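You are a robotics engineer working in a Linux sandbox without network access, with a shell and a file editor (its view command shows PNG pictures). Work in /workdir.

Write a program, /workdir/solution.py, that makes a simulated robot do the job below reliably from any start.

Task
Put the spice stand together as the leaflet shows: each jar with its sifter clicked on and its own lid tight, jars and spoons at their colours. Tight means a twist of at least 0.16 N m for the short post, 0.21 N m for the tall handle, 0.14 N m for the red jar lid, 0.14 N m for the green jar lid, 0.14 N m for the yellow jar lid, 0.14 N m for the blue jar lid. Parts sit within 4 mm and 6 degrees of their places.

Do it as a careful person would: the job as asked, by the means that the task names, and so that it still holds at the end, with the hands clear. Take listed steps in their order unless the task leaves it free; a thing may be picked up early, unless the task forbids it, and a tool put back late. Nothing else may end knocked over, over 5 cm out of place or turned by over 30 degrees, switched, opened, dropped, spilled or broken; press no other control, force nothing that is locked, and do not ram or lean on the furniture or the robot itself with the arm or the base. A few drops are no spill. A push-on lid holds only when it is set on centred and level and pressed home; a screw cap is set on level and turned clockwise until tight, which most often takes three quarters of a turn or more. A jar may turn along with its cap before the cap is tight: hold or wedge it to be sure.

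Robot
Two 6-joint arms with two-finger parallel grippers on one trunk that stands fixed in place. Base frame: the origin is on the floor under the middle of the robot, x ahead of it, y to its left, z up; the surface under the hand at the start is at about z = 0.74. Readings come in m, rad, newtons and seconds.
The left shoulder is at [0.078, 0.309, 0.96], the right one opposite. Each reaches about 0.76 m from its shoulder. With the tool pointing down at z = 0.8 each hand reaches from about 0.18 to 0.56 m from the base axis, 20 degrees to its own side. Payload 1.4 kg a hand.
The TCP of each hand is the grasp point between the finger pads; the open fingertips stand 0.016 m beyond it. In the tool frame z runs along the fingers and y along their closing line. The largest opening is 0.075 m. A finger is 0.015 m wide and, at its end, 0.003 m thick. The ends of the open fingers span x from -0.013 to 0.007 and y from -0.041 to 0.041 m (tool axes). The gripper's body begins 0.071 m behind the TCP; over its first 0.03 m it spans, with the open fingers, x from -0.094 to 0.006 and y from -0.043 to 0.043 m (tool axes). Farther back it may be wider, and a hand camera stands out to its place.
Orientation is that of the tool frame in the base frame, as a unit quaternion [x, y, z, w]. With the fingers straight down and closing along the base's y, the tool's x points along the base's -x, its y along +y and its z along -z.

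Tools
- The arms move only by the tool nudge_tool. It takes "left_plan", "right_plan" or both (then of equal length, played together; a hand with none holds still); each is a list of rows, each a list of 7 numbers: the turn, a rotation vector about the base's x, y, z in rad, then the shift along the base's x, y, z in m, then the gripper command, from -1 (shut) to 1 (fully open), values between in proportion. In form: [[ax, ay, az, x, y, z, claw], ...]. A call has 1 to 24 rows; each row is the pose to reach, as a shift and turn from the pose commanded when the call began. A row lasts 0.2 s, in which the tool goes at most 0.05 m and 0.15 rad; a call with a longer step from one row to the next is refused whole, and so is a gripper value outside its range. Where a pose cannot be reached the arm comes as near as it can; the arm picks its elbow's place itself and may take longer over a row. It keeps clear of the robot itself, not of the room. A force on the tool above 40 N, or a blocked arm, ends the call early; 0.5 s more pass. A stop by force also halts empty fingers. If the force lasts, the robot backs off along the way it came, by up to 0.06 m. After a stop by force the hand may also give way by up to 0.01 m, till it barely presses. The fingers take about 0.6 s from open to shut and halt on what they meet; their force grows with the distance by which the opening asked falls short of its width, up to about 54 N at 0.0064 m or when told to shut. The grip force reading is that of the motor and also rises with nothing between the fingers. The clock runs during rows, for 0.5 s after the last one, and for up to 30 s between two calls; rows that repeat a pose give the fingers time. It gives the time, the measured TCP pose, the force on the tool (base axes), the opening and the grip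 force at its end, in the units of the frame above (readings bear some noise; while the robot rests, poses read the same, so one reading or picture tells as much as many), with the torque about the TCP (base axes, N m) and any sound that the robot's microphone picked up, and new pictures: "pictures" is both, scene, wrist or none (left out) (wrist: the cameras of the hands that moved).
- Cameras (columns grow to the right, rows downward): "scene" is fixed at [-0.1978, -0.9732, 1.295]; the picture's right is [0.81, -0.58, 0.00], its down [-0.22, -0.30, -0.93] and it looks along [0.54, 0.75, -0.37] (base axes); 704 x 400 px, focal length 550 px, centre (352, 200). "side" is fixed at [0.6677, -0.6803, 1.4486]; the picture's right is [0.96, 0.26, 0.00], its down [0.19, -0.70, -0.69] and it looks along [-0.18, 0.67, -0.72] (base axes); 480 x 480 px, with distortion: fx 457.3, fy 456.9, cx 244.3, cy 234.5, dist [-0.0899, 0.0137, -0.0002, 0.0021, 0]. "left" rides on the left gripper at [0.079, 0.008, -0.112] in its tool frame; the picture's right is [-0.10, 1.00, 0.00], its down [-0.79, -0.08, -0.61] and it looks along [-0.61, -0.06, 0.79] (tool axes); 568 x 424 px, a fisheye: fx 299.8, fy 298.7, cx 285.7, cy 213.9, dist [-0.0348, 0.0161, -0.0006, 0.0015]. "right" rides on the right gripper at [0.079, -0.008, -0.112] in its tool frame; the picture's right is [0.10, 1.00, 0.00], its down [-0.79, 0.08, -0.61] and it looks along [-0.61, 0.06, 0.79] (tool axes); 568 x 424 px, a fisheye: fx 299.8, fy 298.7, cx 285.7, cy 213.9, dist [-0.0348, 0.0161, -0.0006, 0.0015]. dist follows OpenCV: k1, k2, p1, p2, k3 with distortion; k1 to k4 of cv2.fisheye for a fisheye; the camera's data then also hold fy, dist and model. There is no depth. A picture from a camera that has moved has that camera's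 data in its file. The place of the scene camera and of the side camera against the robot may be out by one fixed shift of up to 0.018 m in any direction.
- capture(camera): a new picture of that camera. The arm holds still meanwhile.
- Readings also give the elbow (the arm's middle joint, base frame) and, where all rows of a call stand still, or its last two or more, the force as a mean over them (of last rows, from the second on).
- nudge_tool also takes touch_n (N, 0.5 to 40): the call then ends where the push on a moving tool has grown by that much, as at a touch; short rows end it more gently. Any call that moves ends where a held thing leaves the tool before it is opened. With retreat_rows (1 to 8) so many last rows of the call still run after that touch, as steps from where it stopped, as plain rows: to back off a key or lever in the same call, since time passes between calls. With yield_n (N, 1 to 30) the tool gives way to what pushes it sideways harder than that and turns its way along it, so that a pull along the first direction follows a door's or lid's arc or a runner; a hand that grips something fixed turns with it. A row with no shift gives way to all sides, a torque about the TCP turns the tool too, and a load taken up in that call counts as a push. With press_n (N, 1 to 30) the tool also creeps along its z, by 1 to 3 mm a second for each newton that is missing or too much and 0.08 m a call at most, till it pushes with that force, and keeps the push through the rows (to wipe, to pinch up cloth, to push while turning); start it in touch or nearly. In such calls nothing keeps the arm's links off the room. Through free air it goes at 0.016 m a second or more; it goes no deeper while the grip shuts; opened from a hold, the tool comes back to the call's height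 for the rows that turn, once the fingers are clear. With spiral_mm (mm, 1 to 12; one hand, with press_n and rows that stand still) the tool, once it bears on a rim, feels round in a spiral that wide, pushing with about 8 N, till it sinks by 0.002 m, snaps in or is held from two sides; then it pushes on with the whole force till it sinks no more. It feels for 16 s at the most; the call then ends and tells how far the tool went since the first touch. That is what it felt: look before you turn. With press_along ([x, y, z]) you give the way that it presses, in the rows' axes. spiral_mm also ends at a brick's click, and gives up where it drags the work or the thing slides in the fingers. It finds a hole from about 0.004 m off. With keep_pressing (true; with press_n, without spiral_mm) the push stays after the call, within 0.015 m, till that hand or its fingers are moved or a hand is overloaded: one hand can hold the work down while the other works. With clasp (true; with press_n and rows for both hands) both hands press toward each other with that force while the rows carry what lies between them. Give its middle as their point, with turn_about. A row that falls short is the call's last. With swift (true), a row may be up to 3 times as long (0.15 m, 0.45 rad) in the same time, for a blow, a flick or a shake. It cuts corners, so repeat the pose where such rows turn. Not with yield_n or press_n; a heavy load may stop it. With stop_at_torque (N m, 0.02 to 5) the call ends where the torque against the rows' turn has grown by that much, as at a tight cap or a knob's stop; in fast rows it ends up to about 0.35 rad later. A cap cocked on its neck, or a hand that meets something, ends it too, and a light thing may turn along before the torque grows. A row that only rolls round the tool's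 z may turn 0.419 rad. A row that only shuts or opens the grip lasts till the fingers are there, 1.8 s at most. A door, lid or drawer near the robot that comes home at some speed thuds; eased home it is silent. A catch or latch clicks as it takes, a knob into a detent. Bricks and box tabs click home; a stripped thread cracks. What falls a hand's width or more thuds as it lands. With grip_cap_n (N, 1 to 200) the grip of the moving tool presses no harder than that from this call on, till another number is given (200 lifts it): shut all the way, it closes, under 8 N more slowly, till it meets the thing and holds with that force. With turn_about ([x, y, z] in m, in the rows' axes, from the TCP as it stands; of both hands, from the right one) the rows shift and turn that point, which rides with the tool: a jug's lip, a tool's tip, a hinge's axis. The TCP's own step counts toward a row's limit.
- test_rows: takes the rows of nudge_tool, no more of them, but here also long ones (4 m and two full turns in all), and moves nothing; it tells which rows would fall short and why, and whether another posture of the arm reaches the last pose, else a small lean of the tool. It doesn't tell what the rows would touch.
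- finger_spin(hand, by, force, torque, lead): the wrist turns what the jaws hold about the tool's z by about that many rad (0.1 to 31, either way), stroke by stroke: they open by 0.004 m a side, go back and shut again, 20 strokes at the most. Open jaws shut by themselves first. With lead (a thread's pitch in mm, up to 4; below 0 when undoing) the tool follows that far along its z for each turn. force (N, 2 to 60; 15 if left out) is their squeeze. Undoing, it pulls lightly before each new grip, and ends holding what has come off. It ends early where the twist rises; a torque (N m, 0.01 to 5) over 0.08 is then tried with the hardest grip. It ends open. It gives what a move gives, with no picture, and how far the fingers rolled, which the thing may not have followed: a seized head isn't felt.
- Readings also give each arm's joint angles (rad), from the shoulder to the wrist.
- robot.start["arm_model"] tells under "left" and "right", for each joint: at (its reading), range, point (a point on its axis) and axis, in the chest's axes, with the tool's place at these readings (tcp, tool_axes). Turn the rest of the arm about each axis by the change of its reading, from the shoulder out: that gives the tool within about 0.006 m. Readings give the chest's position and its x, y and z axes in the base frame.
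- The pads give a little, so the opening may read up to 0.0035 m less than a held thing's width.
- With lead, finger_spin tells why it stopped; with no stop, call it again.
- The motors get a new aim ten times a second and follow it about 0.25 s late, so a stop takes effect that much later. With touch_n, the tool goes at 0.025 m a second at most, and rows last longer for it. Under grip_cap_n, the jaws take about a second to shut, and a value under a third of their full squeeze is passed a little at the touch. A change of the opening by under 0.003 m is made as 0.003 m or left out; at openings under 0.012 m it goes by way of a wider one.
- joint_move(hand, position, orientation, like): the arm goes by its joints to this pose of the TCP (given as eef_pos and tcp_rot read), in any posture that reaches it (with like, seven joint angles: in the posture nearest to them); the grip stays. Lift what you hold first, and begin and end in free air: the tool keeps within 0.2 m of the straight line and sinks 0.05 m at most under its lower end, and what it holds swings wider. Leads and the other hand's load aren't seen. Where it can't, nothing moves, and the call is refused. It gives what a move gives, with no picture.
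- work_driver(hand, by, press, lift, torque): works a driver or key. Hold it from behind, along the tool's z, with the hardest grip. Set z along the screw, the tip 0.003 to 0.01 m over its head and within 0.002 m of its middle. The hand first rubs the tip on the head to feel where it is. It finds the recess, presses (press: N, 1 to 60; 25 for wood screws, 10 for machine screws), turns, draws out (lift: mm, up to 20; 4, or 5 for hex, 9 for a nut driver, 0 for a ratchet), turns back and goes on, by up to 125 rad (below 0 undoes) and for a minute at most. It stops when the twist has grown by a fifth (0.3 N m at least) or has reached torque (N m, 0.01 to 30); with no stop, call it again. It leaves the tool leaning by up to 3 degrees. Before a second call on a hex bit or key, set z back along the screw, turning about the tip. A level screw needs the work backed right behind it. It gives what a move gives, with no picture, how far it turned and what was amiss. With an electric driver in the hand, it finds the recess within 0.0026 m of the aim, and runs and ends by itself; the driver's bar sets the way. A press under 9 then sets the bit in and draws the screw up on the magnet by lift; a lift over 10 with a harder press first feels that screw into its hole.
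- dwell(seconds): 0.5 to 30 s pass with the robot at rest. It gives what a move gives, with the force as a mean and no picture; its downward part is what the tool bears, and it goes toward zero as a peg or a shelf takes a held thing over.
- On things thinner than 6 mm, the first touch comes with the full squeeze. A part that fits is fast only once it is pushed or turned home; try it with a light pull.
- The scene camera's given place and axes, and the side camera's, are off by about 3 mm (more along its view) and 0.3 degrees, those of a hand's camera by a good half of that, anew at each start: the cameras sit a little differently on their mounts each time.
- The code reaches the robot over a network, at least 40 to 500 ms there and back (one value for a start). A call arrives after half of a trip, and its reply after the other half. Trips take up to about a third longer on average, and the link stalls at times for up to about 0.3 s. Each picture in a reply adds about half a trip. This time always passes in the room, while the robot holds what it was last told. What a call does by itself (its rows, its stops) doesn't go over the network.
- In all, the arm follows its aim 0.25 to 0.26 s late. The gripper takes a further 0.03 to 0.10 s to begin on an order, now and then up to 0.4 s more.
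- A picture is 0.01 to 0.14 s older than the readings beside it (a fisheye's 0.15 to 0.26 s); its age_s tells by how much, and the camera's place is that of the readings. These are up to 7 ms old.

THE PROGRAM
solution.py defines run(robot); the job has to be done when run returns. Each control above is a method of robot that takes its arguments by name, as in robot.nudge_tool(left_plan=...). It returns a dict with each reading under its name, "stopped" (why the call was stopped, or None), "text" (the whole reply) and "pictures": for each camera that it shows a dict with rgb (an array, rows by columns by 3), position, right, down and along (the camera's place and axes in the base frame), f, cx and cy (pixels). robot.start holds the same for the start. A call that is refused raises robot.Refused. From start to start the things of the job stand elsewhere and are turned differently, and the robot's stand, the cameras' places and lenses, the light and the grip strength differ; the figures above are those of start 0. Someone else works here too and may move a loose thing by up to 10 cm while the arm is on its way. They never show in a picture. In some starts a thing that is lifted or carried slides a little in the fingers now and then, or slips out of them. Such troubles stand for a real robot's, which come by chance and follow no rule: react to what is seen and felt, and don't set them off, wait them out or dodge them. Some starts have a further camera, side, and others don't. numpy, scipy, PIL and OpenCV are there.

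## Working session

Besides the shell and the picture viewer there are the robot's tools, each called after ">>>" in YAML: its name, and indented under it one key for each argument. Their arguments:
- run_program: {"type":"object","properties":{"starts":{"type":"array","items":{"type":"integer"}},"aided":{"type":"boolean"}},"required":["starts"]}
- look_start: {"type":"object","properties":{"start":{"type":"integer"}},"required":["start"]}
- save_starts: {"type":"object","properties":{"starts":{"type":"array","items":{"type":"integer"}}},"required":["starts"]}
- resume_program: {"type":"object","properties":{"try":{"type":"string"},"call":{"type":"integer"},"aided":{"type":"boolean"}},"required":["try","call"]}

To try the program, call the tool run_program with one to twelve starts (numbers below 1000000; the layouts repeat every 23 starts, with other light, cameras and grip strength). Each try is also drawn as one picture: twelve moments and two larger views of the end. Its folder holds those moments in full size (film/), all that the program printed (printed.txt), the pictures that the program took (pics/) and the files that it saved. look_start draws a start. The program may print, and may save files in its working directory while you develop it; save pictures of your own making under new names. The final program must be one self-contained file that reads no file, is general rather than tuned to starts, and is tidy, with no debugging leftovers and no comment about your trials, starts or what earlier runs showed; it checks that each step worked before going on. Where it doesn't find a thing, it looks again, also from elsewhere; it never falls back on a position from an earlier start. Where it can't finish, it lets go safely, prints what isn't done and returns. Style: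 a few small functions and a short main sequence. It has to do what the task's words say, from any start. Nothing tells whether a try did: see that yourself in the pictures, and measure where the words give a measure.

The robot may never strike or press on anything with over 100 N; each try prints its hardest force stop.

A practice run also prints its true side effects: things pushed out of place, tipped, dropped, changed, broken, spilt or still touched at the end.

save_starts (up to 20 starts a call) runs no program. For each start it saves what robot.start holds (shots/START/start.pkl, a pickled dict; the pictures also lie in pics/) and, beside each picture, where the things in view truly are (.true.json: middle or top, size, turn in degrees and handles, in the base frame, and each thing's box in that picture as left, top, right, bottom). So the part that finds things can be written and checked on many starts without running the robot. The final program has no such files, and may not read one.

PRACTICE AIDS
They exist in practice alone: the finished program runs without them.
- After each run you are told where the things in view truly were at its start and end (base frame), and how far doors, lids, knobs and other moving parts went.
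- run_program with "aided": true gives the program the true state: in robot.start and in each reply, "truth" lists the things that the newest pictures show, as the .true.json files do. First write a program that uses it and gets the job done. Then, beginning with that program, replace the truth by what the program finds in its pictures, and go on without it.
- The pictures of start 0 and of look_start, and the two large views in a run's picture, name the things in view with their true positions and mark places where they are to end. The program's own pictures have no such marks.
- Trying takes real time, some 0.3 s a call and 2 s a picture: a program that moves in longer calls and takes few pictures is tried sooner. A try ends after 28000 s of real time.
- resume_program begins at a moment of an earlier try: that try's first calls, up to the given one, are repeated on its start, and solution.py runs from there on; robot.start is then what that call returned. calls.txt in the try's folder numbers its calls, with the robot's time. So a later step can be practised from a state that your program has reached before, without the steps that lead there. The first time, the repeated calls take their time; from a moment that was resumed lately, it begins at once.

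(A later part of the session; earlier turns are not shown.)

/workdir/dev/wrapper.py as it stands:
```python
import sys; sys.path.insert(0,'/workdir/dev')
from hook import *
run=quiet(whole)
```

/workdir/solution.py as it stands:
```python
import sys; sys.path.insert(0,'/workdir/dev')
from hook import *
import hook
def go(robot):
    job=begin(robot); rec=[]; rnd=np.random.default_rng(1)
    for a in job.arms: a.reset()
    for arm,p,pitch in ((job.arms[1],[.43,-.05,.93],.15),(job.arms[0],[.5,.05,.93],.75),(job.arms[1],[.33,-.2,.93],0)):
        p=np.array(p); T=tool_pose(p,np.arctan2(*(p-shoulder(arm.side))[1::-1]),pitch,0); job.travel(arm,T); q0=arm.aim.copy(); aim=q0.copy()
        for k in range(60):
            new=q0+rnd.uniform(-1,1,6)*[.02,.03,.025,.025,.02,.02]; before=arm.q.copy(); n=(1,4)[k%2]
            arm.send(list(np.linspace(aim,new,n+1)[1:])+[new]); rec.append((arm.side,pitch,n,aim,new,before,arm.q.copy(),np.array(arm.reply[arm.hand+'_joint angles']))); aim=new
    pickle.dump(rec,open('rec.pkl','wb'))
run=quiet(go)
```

```bash
cd /workdir && cp dev/wrapper.py solution.py && wc -l src/* && cat src/a_geometry.py src/b_parts.py
```

```text
  141 src/a_geometry.py
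  204 src/b_parts.py
  158 src/c_vision.py
  281 src/d_scene.py
  151 src/e_arm.py
  408 src/f_plan.py
  296 src/g_hands.py
  294 src/h_job.py
 1933 total
"""Puts the spice stand together: post, plate, handle, jars, sifters, lids, spoons."""
from collections import namedtuple
from functools import cache

import cv2
import numpy as np
from scipy.spatial import ConvexHull
from scipy.spatial.transform import Rotation

# ---------------------------------------------------------------- geometry

X, Y, Z = np.eye(3)
TABLE = 0.74
MM = 0.001


def norm(v):
    return np.linalg.norm(v, axis=-1)


def unit(v):
    return v / np.maximum(norm(v), 1e-12)[..., None]


def turn(v):
    v = np.asarray(v, float)
    return Rotation.from_rotvec(v.reshape(-1, 3)).as_matrix().reshape(v.shape[:-1] + (3, 3))


def rotvec(R):
    return Rotation.from_matrix(R[..., :3, :3]).as_rotvec()


def frame(R=np.eye(3), p=np.zeros(3)):
    T = np.zeros(np.broadcast_shapes(np.shape(R)[:-2], np.shape(p)[:-1]) + (4, 4))
    T[..., :3, :3], T[..., :3, 3], T[..., 3, 3] = R, p, 1
    return T


def about(axis, angle):
    return frame(turn(np.multiply.outer(angle, axis)))


def shift(p):
    return frame(p=p)


def twist(v):
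    return frame(turn(v[:3]), v[3:6])


def inv(T):
    return np.linalg.inv(T)


def apply(T, points):
    return points @ np.swapaxes(T[..., :3, :3], -1, -2) + (T[:3, 3] if T.ndim == 2 else T[..., None, :3, 3])


def polar(radius, angle):
    return np.stack([radius * np.cos(angle), radius * np.sin(angle), 0 * radius * angle], -1)


def circle(n):
    return np.arange(n) * 2 * np.pi / n


def adjoint(T):
    """Maps a small turn and shift in the frame T to the same motion in the base frame."""
    R = T[:3, :3]
    return np.block([[R, np.zeros((3, 3))], [np.cross(T[:3, 3], R.T).T, R]])


def tool_pose(p, yaw=0.0, pitch=0.0, roll=0.0):
    """The tool at p, leaning by pitch from straight down toward the heading yaw."""
    return shift(p) @ about(Z, yaw) @ about(Y, np.pi - pitch) @ about(Z, roll)


# ---------------------------------------------------------------- kinematics

LIMITS = np.array([[-2.58, 3.01], [-1.53, 2.05], [0.035, 3.05], [-1.535, 1.535], [0.035, 3.10], [-2.06, 2.06]])


def shoulder(side):
    return np.array([0.06, 0.3 * side, 0.96])


def links(side, q):
    """The frames of the six joints and of the tool, for one or many sets of joint angles."""
    steps = [shift(shoulder(side)) @ about(Z, -side * q[..., 0]),
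             shift(0.02 * X) @ about(Y, q[..., 1]),
             shift(0.264 * Z) @ about(Y, q[..., 2] - np.pi / 2),
             shift([0.245, 0, 0.06]) @ about(Y, q[..., 3] - np.pi / 2),
             shift(-0.074 * Z) @ about(X, side * (q[..., 4] - np.pi / 2)),
             about(Z, side * q[..., 5]),
             about(Y, np.pi) @ shift([0.044, 0, 0.1663])]
    for k in range(1, 7):
        steps[k] = steps[k - 1] @ steps[k]
    return steps


def fk(side, q):
    return links(side, q)[-1]


def screws(side, q):
    """The motion (turn, then shift of the base origin) that each joint gives the tool."""
    chain = links(side, q)
    axes = np.stack([T[..., :3, :3] @ axis for T, axis in zip(chain, (-side * Z, Y, Y, Y, side * X, side * Z))], -1)
    return np.concatenate([axes, np.cross(np.stack([T[..., :3, 3] for T in chain[:6]], -1), axes, axis=-2)], -2)


def jacobian(side, q, point):
    S = screws(side, q)
    return S[..., 3:, :] + np.cross(S[..., :3, :], point[..., None], axis=-2)


def margin(q):
    """How far (rad) the joints keep from their limits."""
    return np.minimum(q - LIMITS[:, 0], LIMITS[:, 1] - q).min(-1)


def ik(side, T):
    """Joint angles for one or many tool poses, and how far (rad) they keep from any limit."""
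    x, z = T[..., :3, 0], T[..., :3, 2]
    hub = T[..., :3, 3] - 0.044 * x - 0.1663 * z - shoulder(side)
    heading = np.arctan2(hub[..., 1], hub[..., 0])
    out, across = polar(1, heading), polar(1, heading + np.pi / 2)
    pitch = np.arctan2((z * out).sum(-1), -z[..., 2])
    swing = np.arcsin(np.clip((z * across).sum(-1), -1, 1))
    unrolled = -np.cos(pitch)[..., None] * out - np.sin(pitch)[..., None] * Z
    roll = np.arctan2((np.cross(unrolled, x) * z).sum(-1), (unrolled * x).sum(-1))
    r = norm(hub[..., :2]) - 0.02 - 0.074 * np.sin(pitch)
    h = hub[..., 2] + 0.074 * np.cos(pitch)
    upper, fore, crook = 0.264, np.hypot(0.245, 0.06), np.arctan2(0.06, 0.245)
    stretch = (r * r + h * h - upper ** 2 - fore ** 2) / (2 * upper * fore)
    bend = np.arccos(np.clip(stretch, -1, 1))
    lift = np.arctan2(r, h) - np.arctan2(fore * np.sin(bend), upper + fore * np.cos(bend))
    q = np.stack([-side * heading, lift, bend + crook, np.pi - pitch - lift - bend - crook,
                  np.pi / 2 + side * swing, -side * roll], -1)
    return q, np.minimum(margin(q), np.where(stretch < 1, 0.4 * bend, 1 - stretch))


# ---------------------------------------------------------------- the parts

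COLOURS = ("green", "yellow", "blue", "red")
SHADES = COLOURS + ("white", "wood", "lit", "steel")
BASE_TOP, POST_TOP, PLATE_TOP, SOCKET_TOP, JAR_TOP = 16 * MM, 40 * MM, 8 * MM, 22 * MM, 91 * MM
SIFTER_FOOT, LID_FOOT = 85 * MM, 75 * MM
HOLE_RADIUS = 24.5 * MM
HOLES = dict(zip(COLOURS, polar(50 * MM, circle(4) + np.pi / 4)))
SOCKETS = dict(zip(COLOURS, polar(67 * MM, circle(4))))
SPOONS = {"green": (105, 14.5), "yellow": (100, 12), "blue": (96, 9.5), "red": (112, 18)}


def profiles(kind, colour):
    """A part as turned solids: where each stands, and its corners as (radius, height, shade of the next face)."""
    here = np.eye(4)
    if kind == "base":
        return [(here, [(0, 0, None), (81.8, 0, None), (81.8, 16, "white"), (0, 16, None)]),
                (here, [(3.9, 16, "steel"), (3.9, 28, "steel"), (0, 28, None)])]
    if kind == "post":
        return [(here, [(0, 0, "steel"), (4.2, 0, "wood"), (13.4, 0, "wood"), (13.4, 40, "wood"), (0, 40, None)]),
                (here, [(3.9, 40, "steel"), (3.9, 60, "steel"), (0, 60, None)])]
    if kind == "handle":
        corners = [(4.2, 0), (11, 0), (11, 14), (7.5, 27), (7.3, 65), (15, 77), (15, 91), (11, 97), (0, 97)]
        return [(here, [(0, 0, "steel")] + [(r, z, "wood") for r, z in corners])]
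    if kind == "plate":
        solids = [(here, [(0, 0, None), (81.7, 0, "white"), (81.7, 8, "white"), (0, 8, None)])]
        for c in COLOURS:
            solids += [(shift(HOLES[c]), [(31, 8, None), (30, 8, c), (25.3, 8, None), (24.5, 8, None)]),
                       (shift(SOCKETS[c]), [(11, 8, None), (9.7, 8, c), (9.7, 22, c), (0, 22, None)])]
        return solids
    if kind == "jar":
        spice = "lit" if colour == "blue" else colour
        return [(here, [(23, 0, "glass"), (23, 70, "glass"), (18, 78, "glass"), (18, 91, None)]),
                (here, [(23, 19, colour), (23, 25.2, "lit"), (23, 49.9, colour), (23, 60.1, None), (23, 61, None)]),
                (here, [(21.3, 61, spice), (21.3, 68.7, spice), (13.7, 76, spice), (13.7, 80.8, spice), (0, 80.8, None)])]
    if kind == "spoon":
        length, r = SPOONS[colour]
        bowl = [(r * np.sin(a), -r * np.cos(a), colour) for a in np.linspace(0, np.pi / 2, 4)] + [(0, 0, None)]
        return [(here, [(0, 0, colour), (5.25, 0, colour), (5.25, 68, colour), (4, 77, None)]),
                (shift([4.5 * MM, 0, (length - r) * MM]) @ about(Y, np.pi / 2), bowl)]
    r, h, shade = (18.5, 8.7, "white") if kind == "sifter" else (22.9, 20.6, colour)
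    return [(here, [(0, 0, shade), (r, 0, shade), (r, h, shade), (0, h, None)])]


class Shape:
    """The edges that a part can show, and the cylinders that it fills."""

    def __init__(self, kind, colour):
        rims, flanks, rods = [], [], []
        for T, corners in profiles(kind, colour):
            rz = np.array([c[:2] for c in corners], float) * MM
            run = unit(np.diff(rz, axis=0))
            normal = run[:, ::-1] * [1, -1]
            for k, (_, _, shade) in enumerate(corners[:-1]):
                (r0, z0), (r1, z1) = rz[k], rz[k + 1]
                if z1 > z0:
                    rods.append([*apply(T, z0 * Z), *T[:3, 2], z1 - z0, max(r0, r1), min(r0, r1) * (shade != "glass")])
                if shade not in SHADES:
                    continue
                count = int(np.ceil((z1 - z0) / (4 * MM)))
                for r, z in rz[k] + np.outer(np.arange(count) + 0.5, rz[k + 1] - rz[k]) / max(count, 1):
                    flanks += [[*apply(T, z * Z), *T[:3, 2], r, *normal[k], s, SHADES.index(shade)] for s in (1, -1)]
                for end, other in ((k, k - 1), (k + 1, k + 1)):
                    if rz[end, 0] == 0 or not 0 <= other < len(run):
                        continue
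                    inward = run[k] * (k - other)
                    painted = shade not in ("lit", corners[other][2])
                    if painted or inward @ normal[other] < 0:
                        out = polar(1, circle(max(12, int(rz[end, 0] / (0.7 * MM))))) @ T[:3, :3].T
                        P, own, next_to, into = (out * a + T[:3, 2] * b for a, b in
                                                 (rz[end], normal[k], normal[other], inward))
                        rims.append(np.c_[P + T[:3, 3], np.cross(out, T[:3, 2]), into,
                                          np.full(len(out), SHADES.index(shade)), own, next_to,
                                          np.full(len(out), painted)])
        self.rims, self.flanks, self.rods = np.vstack(rims), np.array(flanks), np.array(rods)
        self.skin = np.vstack([apply(T, polar(r * MM, circle(max(6, int(r / 3)))) + z * MM * Z)
                               for T, corners in profiles(kind, colour) for r, z, _ in corners if r])

    def outline(self, eye):
        """Rows of point, tangent, inward direction and shade for the edges that face this eye."""
        sight = unit(eye - self.rims[:, :3])
        own, other = (sight * self.rims[:, 10:13]).sum(1), (sight * self.rims[:, 13:16]).sum(1)
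        rims = self.rims[(own > 0.12) & ((other < 0) | (self.rims[:, 16] > 0)), :10]
        centre, axis = self.flanks[:, :3], self.flanks[:, 3:6]
        r, nr, nz, sign, shade = self.flanks[:, 6:].T[..., None]
        height = ((eye - centre) * axis).sum(1)[:, None]
        toward = eye - centre - height * axis
        cos = (r - nz / nr * height) / np.maximum(norm(toward), 1e-6)[:, None]
        out = unit(toward) * cos + np.cross(axis, unit(toward)) * sign * np.sqrt(np.maximum(1 - cos ** 2, 0))
        flanks = np.c_[centre + r * out, nr * axis - nz * out, -nr * out - nz * axis, shade]
        return np.vstack([rims, flanks[np.abs(cos[:, 0]) < 0.9]])


class Part:
    """One thing of the job. Its frame has z along its axis and the origin at its foot."""

    def __init__(self, kind, colour=None):
        self.kind, self.colour = kind, colour
        self.name = f"{colour} {kind}" if colour else kind
        self.shape = Shape(kind, colour)
        rods = self.shape.rods
        ends = np.vstack([rods[:, :3], rods[:, :3] + rods[:, 3:6] * rods[:, 6:7]])
        self.height = SPOONS[colour][0] * MM if kind == "spoon" else ends[:, 2].max()
        self.radius = rods[:, 7].max()
        self.reach = norm(self.shape.skin - self.height / 2 * Z).max()
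        self.round, self.long = kind not in ("plate", "spoon"), kind in ("post", "handle", "spoon")
        self.parent, self.local, self.slot = None, np.eye(4), None
        self.holder, self.seat = None, None
        self.lost, self.seated, self.done = True, False, False

    @property
    def found(self):
        return not self.lost and getattr(self.parent, "found", True)

    @property
    def loose(self):
        return not self.seated and self.kind not in ("base", "plate")

    @property
    def pose(self):
        return self.parent.pose @ self.local

    @property
    def middle(self):
        return apply(self.pose, self.height / 2 * Z)

    @property
    def lying(self):
        return self.pose[2, 2] < 0.7

    @property
    def place(self):
        return self.holder.pose @ self.seat

    def spins(self, pose):
        """Whether it is all the same how the part is turned about its axis when it is put there."""
        return self.round or (self.kind == "spoon" and pose[2, 2] > 0.7)

    def rest(self, lying):
        """Its pose when it rests on a surface with its middle over the origin."""
        if not lying:
            return np.eye(4)
        if self.kind == "spoon":
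            length, r = SPOONS[self.colour]
            foot, slope = 5 * MM, (r - 9.5) / (length - r)
        else:
            foot, slope = {"post": (13.5 * MM, 0), "handle": (11 * MM, 0.052)}[self.kind]
        return shift([self.height / 2, 0, foot]) @ about(Y, slope - np.pi / 2)

    def rods(self, pose=None):
        pose = self.pose if pose is None else pose
        rods = self.shape.rods
        return np.c_[apply(pose, rods[:, :3]), rods[:, 3:6] @ pose[:3, :3].T, rods[:, 6:]]

    def distance(self, points):
        """How far the points keep from this part."""
        local = apply(inv(self.pose), points)
        nearest = np.full(points.shape[:-1], np.inf)
        for k, rod in enumerate(self.shape.rods):
            along = (local - rod[:3]) @ rod[3:6]
            side = np.sqrt(np.maximum(((local - rod[:3]) ** 2).sum(-1) - along ** 2, 0)) - rod[7]
            if self.kind == "plate" and k == 0:
                side = np.maximum(side, HOLE_RADIUS - norm(np.abs(local[..., :2]) - HOLES["green"][:2]))
            end = np.abs(along - rod[6] / 2) - rod[6] / 2
            outside = np.hypot(np.maximum(side, 0), np.maximum(end, 0))
            nearest = np.minimum(nearest, outside + np.minimum(np.maximum(side, end), 0))
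        return nearest


# ---------------------------------------------------------------- the hand

def finger_balls():
    """One finger as balls (x, y, z, radius), its pad lying in the plane y = 0."""
    levels, width, thick = (-62, -52, -45, -35, -20, 0, 16), (102, 102, 78, 57, 39, 20, 6), (26, 26, 20, 16, 10, 6, 3)
    balls = []
    for z in (14.5, 11, 6.5, 1, -6, -14, -23, -33, -44, -58):
        r, far = np.interp(z, levels, thick) / 2, np.interp(z, levels, width)
        balls += [(x, r, z, r) for x in np.linspace(6 - r, r - far, 3 if z > 5 else 4 if z > -10 else 5)]
    return np.array(balls) * MM


FINGER = finger_balls()
BODY = np.array([(x, y, -78, 15) for x in (-6, -31, -57, -82) for y in (-31, 0, 31)]
                + [(-44, 0, z, 35) for z in (-108, -140)]) * MM


def hand_balls(side, gap):
    """Fingers, body and, last, the camera on its stick, as balls in the tool frame, for one or many openings."""
    camera = [(x, 8 * side, -122, 7) for x in (0, 14, 28, 42, 56, 70)] + [(87, 9 * side, -122, 19)]
    balls = np.vstack([FINGER, FINGER * [1, -1, 1, 1], BODY, np.array(camera) * MM])
    travel = np.repeat([0.5, -0.5, 0], [len(FINGER), len(FINGER), len(BODY) + len(camera)])
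    return balls + np.multiply.outer(gap, np.outer(travel, [0, 1, 0, 0]))


def arm_balls(side, q, gap):
    """Centres and radii of hand, wrist and forearm, with a margin that grows away from the TCP."""
    chain, hand = links(side, q), hand_balls(side, gap)
    elbow, wrist, knuckle = (chain[k][..., :3, 3] for k in (2, 3, 4))
    limb = np.stack([knuckle, wrist, 0.75 * wrist + 0.25 * elbow, (wrist + elbow) / 2], -2)
    shut = hand_balls(side, 0)
    radii = np.r_[shut[:, 3] + 0.03 * np.maximum(norm(shut[:, :3]) - 0.02, 0), np.full(4, 0.04)]
    return np.concatenate([apply(chain[6], hand[..., :3]), limb], -2), radii
```

```bash
cd /workdir && cat src/c_vision.py
```

```text
# ---------------------------------------------------------------- pictures

def soft(x):
    return np.clip(np.maximum(0.5 + x, 0.15 + 0.1 * x), 0, 1)


def shade_maps(rgb):
    """How well each pixel fits each of the SHADES, from 0 to 255."""
    r, g, b = cv2.split(np.log(cv2.GaussianBlur(rgb.astype(np.float32), (0, 0), 0.8) + 8))
    warm, deep, lit = r - g, g - b, soft((np.maximum(np.maximum(r, g), b) - 3.7) / 0.4)
    maps = [soft((0.11 - warm) / 0.1) * soft((deep - 0.3) / 0.15),
            soft((deep - 2.5 * warm - 0.25) / 0.3) * soft((warm - 0.06) / 0.1),
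            soft((-0.15 - deep) / 0.25),
            soft((warm - 0.62) / 0.2),
            soft((0.17 - np.abs(warm)) / 0.1) * soft((0.28 - np.abs(deep)) / 0.15),
            soft((0.2 - np.abs(warm - 0.34)) / 0.08) * soft((deep - 0.33) / 0.15) * soft((0.6 - deep + 2.5 * warm) / 0.3),
            np.ones_like(lit)]
    steel = np.maximum(soft((0.5 - deep) / 0.2), 1 - lit)
    return (np.dstack([shade * lit for shade in maps] + [steel]) * 255).astype(np.uint8)


def lab(rgb):
    return cv2.cvtColor(rgb.astype(np.float32) / 255, cv2.COLOR_RGB2Lab) * np.float32([0.7, 1, 1])


def edge_maps(rgb):
    """Edge direction as a vector of the doubled angle, less the grain around it: one coarse map and one fine."""
    picture = cv2.GaussianBlur(lab(rgb), (0, 0), 0.8)
    gx, gy = (cv2.Sobel(picture, cv2.CV_32F, dx, 1 - dx, scale=1 / 8) for dx in (1, 0))
    edges = np.dstack([(gx * gx - gy * gy).sum(2), 2 * (gx * gy).sum(2)])
    edges *= 127 / (norm(edges)[..., None] + 3.0)
    edges = np.clip(edges - cv2.blur(edges, (41, 41)), -127, 127)
    return [cv2.GaussianBlur(edges, (0, 0), blur).astype(np.int8) for blur in (2.5, 0.7)]


def hidden(points, eye, rods):
    """Which points have one of the cylinders between them and the eye."""
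    reach = norm(eye - points)[:, None]
    sight = (eye - points) / reach
    offset = points[:, None] - rods[:, :3]
    along, climb = (offset * rods[:, 3:6]).sum(-1), sight @ rods[:, 3:6].T + 1e-9
    enter, leave = np.sort([(0.4 * MM - along) / climb, (rods[:, 6] - 0.4 * MM - along) / climb], axis=0)
    enter, leave = np.maximum(enter, 0), np.minimum(leave, reach)
    slope = (offset * sight[:, None]).sum(-1) - along * climb
    t = np.clip(-slope / (1 - climb ** 2 + 1e-9), enter, leave)
    miss = (offset ** 2).sum(-1) - along ** 2 + 2 * t * slope + t * t * (1 - climb ** 2)
    return ((leave > enter) & (miss < np.maximum(rods[:, 8] - 0.5 * MM, 0) ** 2)).any(1)


class View:
    """A picture of a hand's camera, with the arm as it stood."""

    def __init__(self, arm, picture):
        self.arm, self.q, self.gap = arm, arm.q - arm.lean * BACKLASH, arm.gap
        axes = Rotation.from_matrix(np.transpose([picture[k] for k in ("right", "down", "along")])).as_matrix()
        self.mount = inv(fk(arm.side, arm.q)) @ frame(axes, picture["position"])
        self.focal = np.array([picture["f"], picture["fy"]])
        self.centre = np.array([picture["cx"], picture["cy"]]) - 0.5
        self.lens = [*picture["dist"][::-1], 1]
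        self.rgb = picture["rgb"]
        self.size = np.array(self.rgb.shape[1::-1])
        self.shades, self.edges = shade_maps(self.rgb), edge_maps(self.rgb)
        self.place()

    def place(self):
        """Puts the camera where the arm's present calibration has it."""
        self.tool = fk(self.arm.side, self.q + self.arm.offset(self.q))
        self.pose = self.tool @ self.mount @ twist(self.arm.error[18:])

    def pixels(self, points):
        seen = (points - self.pose[:3, 3]) @ self.pose[:3, :3]
        r = norm(seen[..., :2]) + 1e-12
        angle = np.minimum(np.arctan2(r, seen[..., 2]), 1.5)
        return seen[..., :2] * (angle * np.polyval(self.lens, angle ** 2) / r)[..., None] * self.focal + self.centre

    def rays(self, pixels):
        flat, angles = (pixels - self.centre) / self.focal, np.linspace(0, 1.5, 300)
        angle = np.interp(norm(flat), angles * np.polyval(self.lens, angles ** 2), angles)
        return np.c_[unit(flat) * np.sin(angle)[:, None], np.cos(angle)]

    def shows(self, points, rods=()):
        """Which points lie in the picture with neither the hand nor one of the cylinders in front."""
        pixels, eye = self.pixels(points), self.pose[:3, 3]
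        ok = ((pixels > 6) & (pixels < self.size - 7)).all(-1) & (norm((pixels - self.centre) / self.focal) < 0.97)
        balls = hand_balls(self.arm.side, self.gap)[:-7]
        centres, sight = apply(self.tool, balls[:, :3]) - eye, points[ok] - eye
        along = np.minimum(unit(sight) @ centres.T, norm(sight)[:, None])
        miss = (centres ** 2).sum(1) - 2 * along * (unit(sight) @ centres.T) + along ** 2
        ok[ok] = ~(miss < (balls[:, 3] * 1.15 + 1.5 * MM) ** 2).any(1)
        if len(rods) and ok.any():
            ok[ok] = ~hidden(points[ok], eye, rods)
        return ok


class Outline:
    """The edge points of a part, at a supposed pose, as one view would show them."""

    def __init__(self, view, part, pose, others, most=110):
        rows = part.shape.outline(apply(inv(pose), view.pose[:3, 3]))
        shown = view.shows(apply(pose, rows[:, :3]), np.vstack([part.rods(pose), others]))
        self.view, self.share = view, shown.mean()
        rows = rows[shown]
        rows = rows[np.linspace(0, len(rows) - 1, min(most, len(rows))).astype(int)]
        self.rows, points = rows, apply(pose, rows[:, :3])
        self.pixels, self.shade = view.pixels(points), rows[:, 9].astype(int)
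        moves = np.stack([view.pixels(points + 1e-5 * axis) - self.pixels for axis in pose[:3, :3].T], -1) * 1e5
        tangent, inward = (np.einsum("mij,mj->mi", moves, rows[:, k:k + 3]) for k in (3, 6))
        normal = unit(tangent[:, ::-1] * [1, -1])
        self.normal = normal * -np.sign((normal * inward).sum(1))[:, None]
        self.slope = np.concatenate([np.cross(rows[:, None, :3], moves), moves], -1)

    def __len__(self):
        return len(self.pixels)

    def match(self, steps, level):
        """For each small motion of the part and each point, the evidence of an edge with the right shade inside."""
        def index(pixels):
            at = np.clip(pixels + 0.5, 0, self.view.size - 1).astype(int)
            return at[..., 1], at[..., 0]
        pixels = self.pixels + (steps @ self.slope.reshape(-1, 6).T).reshape(len(steps), -1, 2)
        nx, ny = self.normal.T
        edge = self.view.edges[level][index(pixels)]
        inside = self.view.shades[(*index(pixels - (3, 2.2)[level] * self.normal), self.shade)]
        along = edge[..., 0] * (nx * nx - ny * ny) + edge[..., 1] * (2 * nx * ny)
        return (along + 15) * inside / (142 * 255)

    def edges(self, reach=3.0):
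        """How far out each edge truly lies (pixels), and which of them were found."""
        steps = np.arange(-reach - 1, reach + 1.1, 0.5)
        grid = (self.pixels[:, None] + self.normal[:, None] * steps[:, None]).astype(np.float32)
        cut = lab(np.clip(cv2.remap(self.view.rgb.astype(np.float32), grid, None, cv2.INTER_CUBIC), 0, 255))
        cut = cv2.GaussianBlur(cut, (7, 1), 1.2)
        rise = norm(cut[:, 2:] - cut[:, :-2])
        before, peak, after = rise[:, :-2], rise[:, 1:-1], rise[:, 2:]
        at = np.clip(grid[:, 2:-2] - 2.2 * self.normal[:, None] + 0.5, 0, self.view.size - 1).astype(int)
        shade = self.view.shades[at[..., 1], at[..., 0], self.shade[:, None]]
        good = (peak >= before) & (peak >= after) & (peak > 1.0) & (shade > 10)
        best = (good * np.sqrt(peak * (shade + 30.0)) * np.exp(-(steps[2:-2] / reach) ** 2)).argmax(1)
        a, b, c, found = (x[np.arange(len(best)), best] for x in (before, peak, after, good))
        return steps[2:-2][best] + 0.25 * (a - c) / np.minimum(a - 2 * b + c, -1e-6), found


def best_step(outlines, spread, tries=500):
    """The small motion, among those that the covariance allows, that best lays the outlines on the edges."""
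    values, vectors = np.linalg.eigh(spread)
    root = vectors * np.sqrt(np.maximum(values, 0))
    total = sum(map(len, outlines))
    swing = np.sqrt(sum(((o.slope @ root) ** 2).sum((0, 1)) for o in outlines) / total) + 1e-6
    random, best = np.random.default_rng(0), np.zeros((1, 6))
    for level, pixels, count, keep in ((0, 99, tries, 8), (0, 3, 150, 6), (1, 1.5, 150, 4), (1, 0.6, 100, 1)):
        if level or swing.max() > 2.5:
            noise = random.normal(size=(count, 6)) * np.minimum(pixels / swing, 1.3 if pixels == 99 else 0.7)
            best = np.vstack([best, best[np.arange(count) % len(best)] + noise])
            score = sum(o.match(best @ root.T, level).sum(1) for o in outlines)
            best = best[np.argsort(0.006 * total * (best ** 2).sum(1) - score)[:keep]]
    return root @ best[0]
```

```bash
cd /workdir && cat src/d_scene.py
```

```text
# ---------------------------------------------------------------- what the robot knows

DEG = np.pi / 180
ARM_SPREAD = np.r_[np.array([0.5, 0.7, 0.7, 1.3, 1.4, 3]) * DEG,      # joint offsets
                   np.array([0, 1, 1, 5, 5, 0]) * DEG,                # sag per metre of lever
                   np.array([0.1, 0.1, 0.1, 0.2, 0.2, 0.25]) * DEG,   # what differs from posture to posture
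                   np.full(3, 0.25 * DEG), np.full(3, 1.5 * MM)]      # the camera on its mount
CLUES = {"base": [("white", 45, BASE_TOP * Z, 3)],      # shade, size of its patch, where it is on the part, tries
         "plate": [("blue", 22, HOLES["blue"] + PLATE_TOP * Z, 6)],
         "lid": [(None, 14, 20 * MM * Z, 4)],
         "sifter": [("white", 11, 9 * MM * Z, 6)],
         "jar": [(None, 16, 55 * MM * Z, 4)],
         "spoon": [(None, 12, 65 * MM * Z, 4)],
         "handle": [("wood", 14, 48 * MM * Z, 8)],
         "post": [("wood", 11, 25 * MM * Z, 4), ("white", 5, 50 * MM * Z, 5)]}
GRID = np.stack(np.meshgrid(np.arange(0.1, 0.9, 0.004), np.arange(-0.6, 0.6, 0.004), [0], indexing="ij"), -1)[:, :, 0]


def sigma(tilt, yaw, slide, height):
    return np.array([tilt * DEG, tilt * DEG, yaw * DEG, slide * MM, slide * MM, height * MM])


class Table:
    parent, slot = None, slice(0, 6)

    def __init__(self):
        self.local = shift([0.5, 0, TABLE])

    @property
    def pose(self):
        return self.local

    def spot(self, xy, yaw=0.0):
        """The pose on the table top under this point."""
        return self.pose @ shift([*(xy[:2] - self.pose[:2, 3]), 0]) @ about(Z, yaw)


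class Scene:
    """The arms' calibration and the poses of all parts, kept by one Kalman filter."""

    def __init__(self, arms):
        self.arms, self.table = arms, Table()
        self.base, self.plate, self.post, self.handle = (Part(k) for k in ("base", "plate", "post", "handle"))
        self.jars, self.lids, self.spoons = ([Part(k, c) for c in COLOURS] for k in ("jar", "lid", "spoon"))
        self.sifters = [Part("sifter") for _ in COLOURS]
        self.all = [self.base, self.plate, *self.lids, *self.jars, *self.spoons, *self.sifters, self.handle, self.post]
        self.steps = [[self.post], [self.plate], [self.handle], self.jars, self.sifters, self.lids, self.spoons]
        seats = [(self.post, self.base, BASE_TOP * Z), (self.plate, self.post, POST_TOP * Z),
                 (self.handle, self.post, (POST_TOP + PLATE_TOP) * Z)]
        for c, jar, sifter, lid, spoon in zip(COLOURS, *self.steps[3:]):
            seats += [(jar, self.plate, HOLES[c] - POST_TOP * Z), (spoon, self.plate, SOCKETS[c] - POST_TOP * Z),
                      (sifter, jar, SIFTER_FOOT * Z), (lid, jar, LID_FOOT * Z)]
        for part, holder, place in seats:
            part.holder, part.seat = holder, shift(place)
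        for k, arm in enumerate(arms):
            arm.slot = slice(6 + 24 * k, 30 + 24 * k)
        for k, part in enumerate(self.all):
            part.slot = slice(54 + 6 * k, 60 + 6 * k)
        self.spread = np.diag(np.r_[sigma(0.05, 1, 10, 2), ARM_SPREAD, ARM_SPREAD, np.zeros(6 * len(self.all))] ** 2)

    @property
    def known(self):
        return [part for part in self.all if part.found]

    def put(self, part, pose, parent, doubt, at=None):
        """Says where a part is and what it rests on or is held by."""
        part.parent, part.local, part.lost = parent, inv(parent.pose) @ pose, False
        self.spread[part.slot] = self.spread[:, part.slot] = 0
        self.loosen(part, doubt, at)

    def loosen(self, part, doubt, at=None):
        """Allows for a motion of the part, given in the frame at."""
        root = adjoint(inv(part.pose) @ (shift(part.middle) if at is None else at)) * doubt
        self.spread[part.slot, part.slot] += root @ root.T

    def influence(self, thing):
        """How the filter's state moves a part or a hand, in the base frame."""
        S = np.zeros((6, len(self.spread)))
        if thing in self.arms:
            S[:, thing.slot][:, :18] = screws(thing.side, thing.q) @ thing.slack(thing.q)
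        elif thing:
            S = self.influence(thing.parent)
            S[:, thing.slot] = adjoint(thing.pose)
        return S

    def seen_from(self, view, part):
        """How the filter's state moves a part against the camera, in the part's frame."""
        S, arm = self.influence(part), view.arm
        S[:, arm.slot] -= np.c_[screws(arm.side, view.q) @ arm.slack(view.q), adjoint(view.pose)]
        S = adjoint(inv(part.pose)) @ S
        S[2] *= not part.round
        return S

    def correct(self, H, miss, noise):
        gain = np.linalg.solve(H @ self.spread @ H.T + noise, H @ self.spread).T
        step = gain @ miss
        self.spread -= gain @ H @ self.spread
        self.spread = (self.spread + self.spread.T) / 2
        for arm in self.arms:
            arm.error = arm.error + step[arm.slot]
        for thing in self.known + [self.table]:
            thing.local = thing.local @ twist(step[thing.slot])

    def rods(self, but=None):
        return np.vstack([np.zeros((0, 9))] + [part.rods() for part in self.known if part is not but])

    def measure(self, view, part, enough=0.5):
        """Fits one part to a picture. Gives the share of its edges that were found, or None if that tells nothing."""
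        S, others = self.seen_from(view, part), self.rods(but=part)
        spread, step = S @ self.spread @ S.T, np.zeros(6)
        for narrow in (1, 0.2, 0):
            outline = Outline(view, part, part.pose @ twist(step), others)
            if len(outline) < 14:
                return None
            if narrow:
                step = step + best_step([outline], spread * narrow)
        offset, found = outline.edges()
        J = np.einsum("mi,mij->mj", outline.normal, outline.slope)
        miss, sight = offset + J @ step, apply(inv(part.pose), view.pose[:3, 3])
        scale = view.focal[0] / norm(sight) * MM
        same = 4 if part.parent in self.arms else 1     # a held part shows the same errors in each picture
        shared = np.c_[np.full(len(J), 0.3 + 0.12 * scale), 0.25 * outline.normal, 0.003 * same * J[:, 3:] @ sight,
                       J @ adjoint(shift(part.height / 2 * Z)) * sigma(0.25 * same, 0.2 * same, 0.12, 0.12)]
        model, trust = J @ spread @ J.T + shared @ shared.T, found * 1.0
        for width in (2.0, 1.2, 0.9, 0.9):
            noise = (0.6 + 0.15 * scale) ** 2 / (trust + 1e-6)
            left = noise * np.linalg.solve(model + np.diag(noise), miss)
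            trust = found / (1 + (left / width / (0.8 + 0.15 * scale)) ** 2) ** 2
        support = (trust > 0.3).mean()
        if support >= enough:
            self.correct(J @ S, miss, shared @ shared.T + np.diag(noise))
            view.place()
        elif outline.share < 0.4:
            return None
        return support

    def absorb(self, view, first=None):
        """Takes in all that a picture shows. Gives, for each part in sight, the share of its edges found."""
        arm = view.arm
        fade, local = arm.fade(view.q), arm.slot.start + np.arange(12, 18)
        self.spread[local] *= fade
        self.spread[:, local] *= fade
        self.spread[local, local] += ARM_SPREAD[12:18] ** 2 * (1.1 - fade ** 2)
        arm.error[12:18] *= fade
        arm.seen_at = view.q
        view.place()
        support = {}
        for part in sorted(self.known, key=lambda p: (p.kind in ("post", "handle", "jar"), p is first)):
            if norm(part.middle - view.pose[:3, 3]) < 0.5:
                share = self.measure(view, part)
                if part is first and share is not None and share < 0.5:
                    share = self.catch(view, part)
                if share is not None:
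                    support[part] = share
        return support

    def catch(self, view, part):
        """Fits a part that may have shifted more than was allowed for."""
        free = part.parent is not self.table or not part.round
        for doubt, enough in ((sigma(1.5 * free, 3, 1.5, free), 0.5), (sigma(5 * free, 10, 4, 3 * free), 0.55)):
            spread = self.spread.copy()
            self.loosen(part, doubt)
            if (share := self.measure(view, part, enough) or 0) >= enough:
                return share
            self.spread = spread
        return self.measure(view, part, 0.36)

    def calibrate(self, views):
        """Finds the joints' offsets from spots that several pictures show alike."""
        sift, features, pairs = cv2.SIFT_create(500, contrastThreshold=0.03), [], []
        for view in views:
            grey = cv2.cvtColor(view.rgb, cv2.COLOR_RGB2GRAY)
            bright = cv2.erode((cv2.blur(grey, (7, 7)) > 60).astype(np.uint8), np.ones((5, 5)))
            bright[int(0.75 * len(grey)):] = 0
            spots, looks = sift.detectAndCompute(grey, bright)
            if len(spots) > 10:
                rays = view.rays(np.array([s.pt for s in spots]) - 0.25)
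                pairs += [(views.index(view), k, *rays[a.queryIdx], *others[a.trainIdx])
                          for k, others, their in features for a, b in cv2.BFMatcher().knnMatch(looks, their, 2)
                          if a.distance < 0.7 * b.distance]
                features.append((views.index(view), rays, looks))
        pairs = np.array(pairs)
        scale = np.tile(ARM_SPREAD * (np.arange(24) // 6 != 2), 2)
        free = np.flatnonzero(scale)

        def misses(x):
            for arm, error in zip(self.arms, (np.eye(48)[:, free] @ x * scale).reshape(2, 24)):
                arm.error = error
            for view in views:
                view.place()
            A, B = np.array([view.pose for view in views])[pairs[:, :2].T.astype(int)]
            a, b = (np.einsum("nij,nj->ni", T[:, :3, :3], pairs[:, k:k + 3]) for T, k in ((A, 2), (B, 5)))
            line = unit(A[:, :3, 3] - B[:, :3, 3])
            return (np.cross(a, b) * line).sum(1) / np.hypot(norm(np.cross(line, a)), norm(np.cross(line, b)))

        x = np.zeros(len(free))
        for width in (0.06, 0.03, 0.015, 0.008, 0.005, 0.004):
            miss = misses(x)
            J = np.transpose([(misses(x + 0.01 * step) - miss) * 100 for step in np.eye(len(x))])
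            weight = 1 / (1 + (miss / width) ** 2) ** 2
            weight *= 60 / weight.sum() / 0.003 ** 2
            spread = np.linalg.inv(J.T * weight @ J + np.eye(len(x)))
            x = x - spread @ (J.T * weight @ miss + x)
        misses(x)
        self.spread[np.ix_(free + 6, free + 6)] = spread * np.outer(scale[free], scale[free])

    def clues(self, part, views, area, shade, size, height, count):
        """The likeliest places for a patch of this shade, in a top view made from all pictures."""
        points = GRID + height * Z
        total, seen = np.zeros((2, *GRID.shape[:2]), np.float32)
        for view in views:
            picture = view.shades[..., SHADES.index(shade)].astype(np.float32) / 255
            if shade == "wood":
                picture = cv2.erode(picture, np.ones((5, 5))) * norm(view.edges[1].astype(np.float32)) / 127
            free = (view.shades[..., SHADES.index("lit")] > 200).astype(np.uint8)
            free[int(0.62 * len(free)):] = 0
            for other in self.known:
                if other is not part:
                    hull = cv2.convexHull(view.pixels(apply(other.pose, other.shape.skin)).astype(np.int32))
                    cv2.fillConvexPoly(free, hull, 0)
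            pixels = view.pixels(points).astype(np.float32)
            free = cv2.remap(cv2.erode(free, np.ones((7, 7))), pixels, None, cv2.INTER_NEAREST)
            weight = (norm(points - view.pose[:3, 3]) / 0.3) ** -3 * free
            total += weight * cv2.remap(picture, pixels, None, cv2.INTER_LINEAR)
            seen += weight
        top = total / (seen + 0.1)
        heat = cv2.GaussianBlur(top, (0, 0), size / 4) - (0.8 + 1 / size) * cv2.GaussianBlur(top, (0, 0), size / 1.8)
        heat[~area], places = -1, []
        for _ in range(count):
            places.append(points.reshape(-1, 3)[heat.argmax()])
            heat[norm(points - places[-1]) < max(2.2 * size, 25) * MM] = -1
        return places

    def rate(self, part, pose, views, doubt):
        """Moves a supposed pose onto the edges of several pictures. Gives the evidence, which has to come
        from all sides of the part, and the better pose."""
        others = self.rods(but=part)
        outlines = [o for o in (Outline(view, part, pose, others, 40) for view in views) if len(o) > 8]
        if not outlines:
            return 0.0, pose
        root = adjoint(inv(pose) @ shift(apply(pose, part.height / 2 * Z))) * doubt
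        root[2] *= not part.round
        step = best_step(outlines, root @ root.T)
        evidence = np.concatenate([o.match(step[None], 1)[0] for o in outlines])
        rows = np.vstack([o.rows for o in outlines])
        sides = (rows[:, 1] > 0) + 2 * np.minimum(rows[:, 2] / part.height * 3, 2).astype(int) * (pose[2, 2] < 0.7)
        counts = np.bincount(sides)
        means = np.maximum(np.bincount(sides, evidence) + 0.3, 0.3) / (counts + 4)
        return np.exp(np.average(np.log(means), weights=np.minimum(counts, 12))), pose @ twist(step)

    def find(self, part, views, area, lying):
        """Searches the pictures for a loose part within an area of the GRID. Gives the evidence for it."""
        rest = shift(12 * MM * Z * (part.kind == "plate")) @ part.rest(lying)
        yaws = circle(12 if lying or not part.round else 1)
        found = []
        for shade, size, mark, count in CLUES[part.kind]:
            mark = apply(rest, mark)
            height = self.table.pose[2, 3] + mark[2]
            for place in self.clues(part, views, area, shade or part.colour, size, height, count):
                near = sorted((v for v in views if v.shows(place[None] + 0.01 * Z, self.rods(but=part))[0]),
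                              key=lambda v: norm(v.pose[:3, 3] - place))[:5]
                slide = 18 if part.kind in ("spoon", "handle") else min(size, 13)
                for yaw in yaws:
                    pose = self.table.spot(place, yaw) @ shift(mark * [-1, -1, 0]) @ rest
                    found.append((*self.rate(part, pose, near[:3], sigma(0, 10, slide, 0)), near))
        for doubt, keep in ((sigma(0, 6, 6, 0), 16), (sigma(0, 3, 2, 0), 8), (sigma(0, 1, 1, 0), 3)):
            doubt = doubt + sigma(3, 0, 0, 2) * (part.kind == "plate")
            found = sorted(found, key=lambda f: -f[0])[:keep]
            found = [(*self.rate(part, self.settled(part, pose), near, doubt), near) for _, pose, near in found]
        evidence, pose, _ = max(found, key=lambda f: f[0])
        return evidence, self.settled(part, pose)

    def settled(self, part, pose):
        """The nearest pose in which a loose part rests on the table."""
        if part.kind == "plate":
            return pose
        axis = pose[:3, 2]
        spot = self.table.spot(apply(pose, part.height / 2 * Z), np.arctan2(-axis[1], -axis[0]))
        return spot @ part.rest(axis[2] < 0.7)
```

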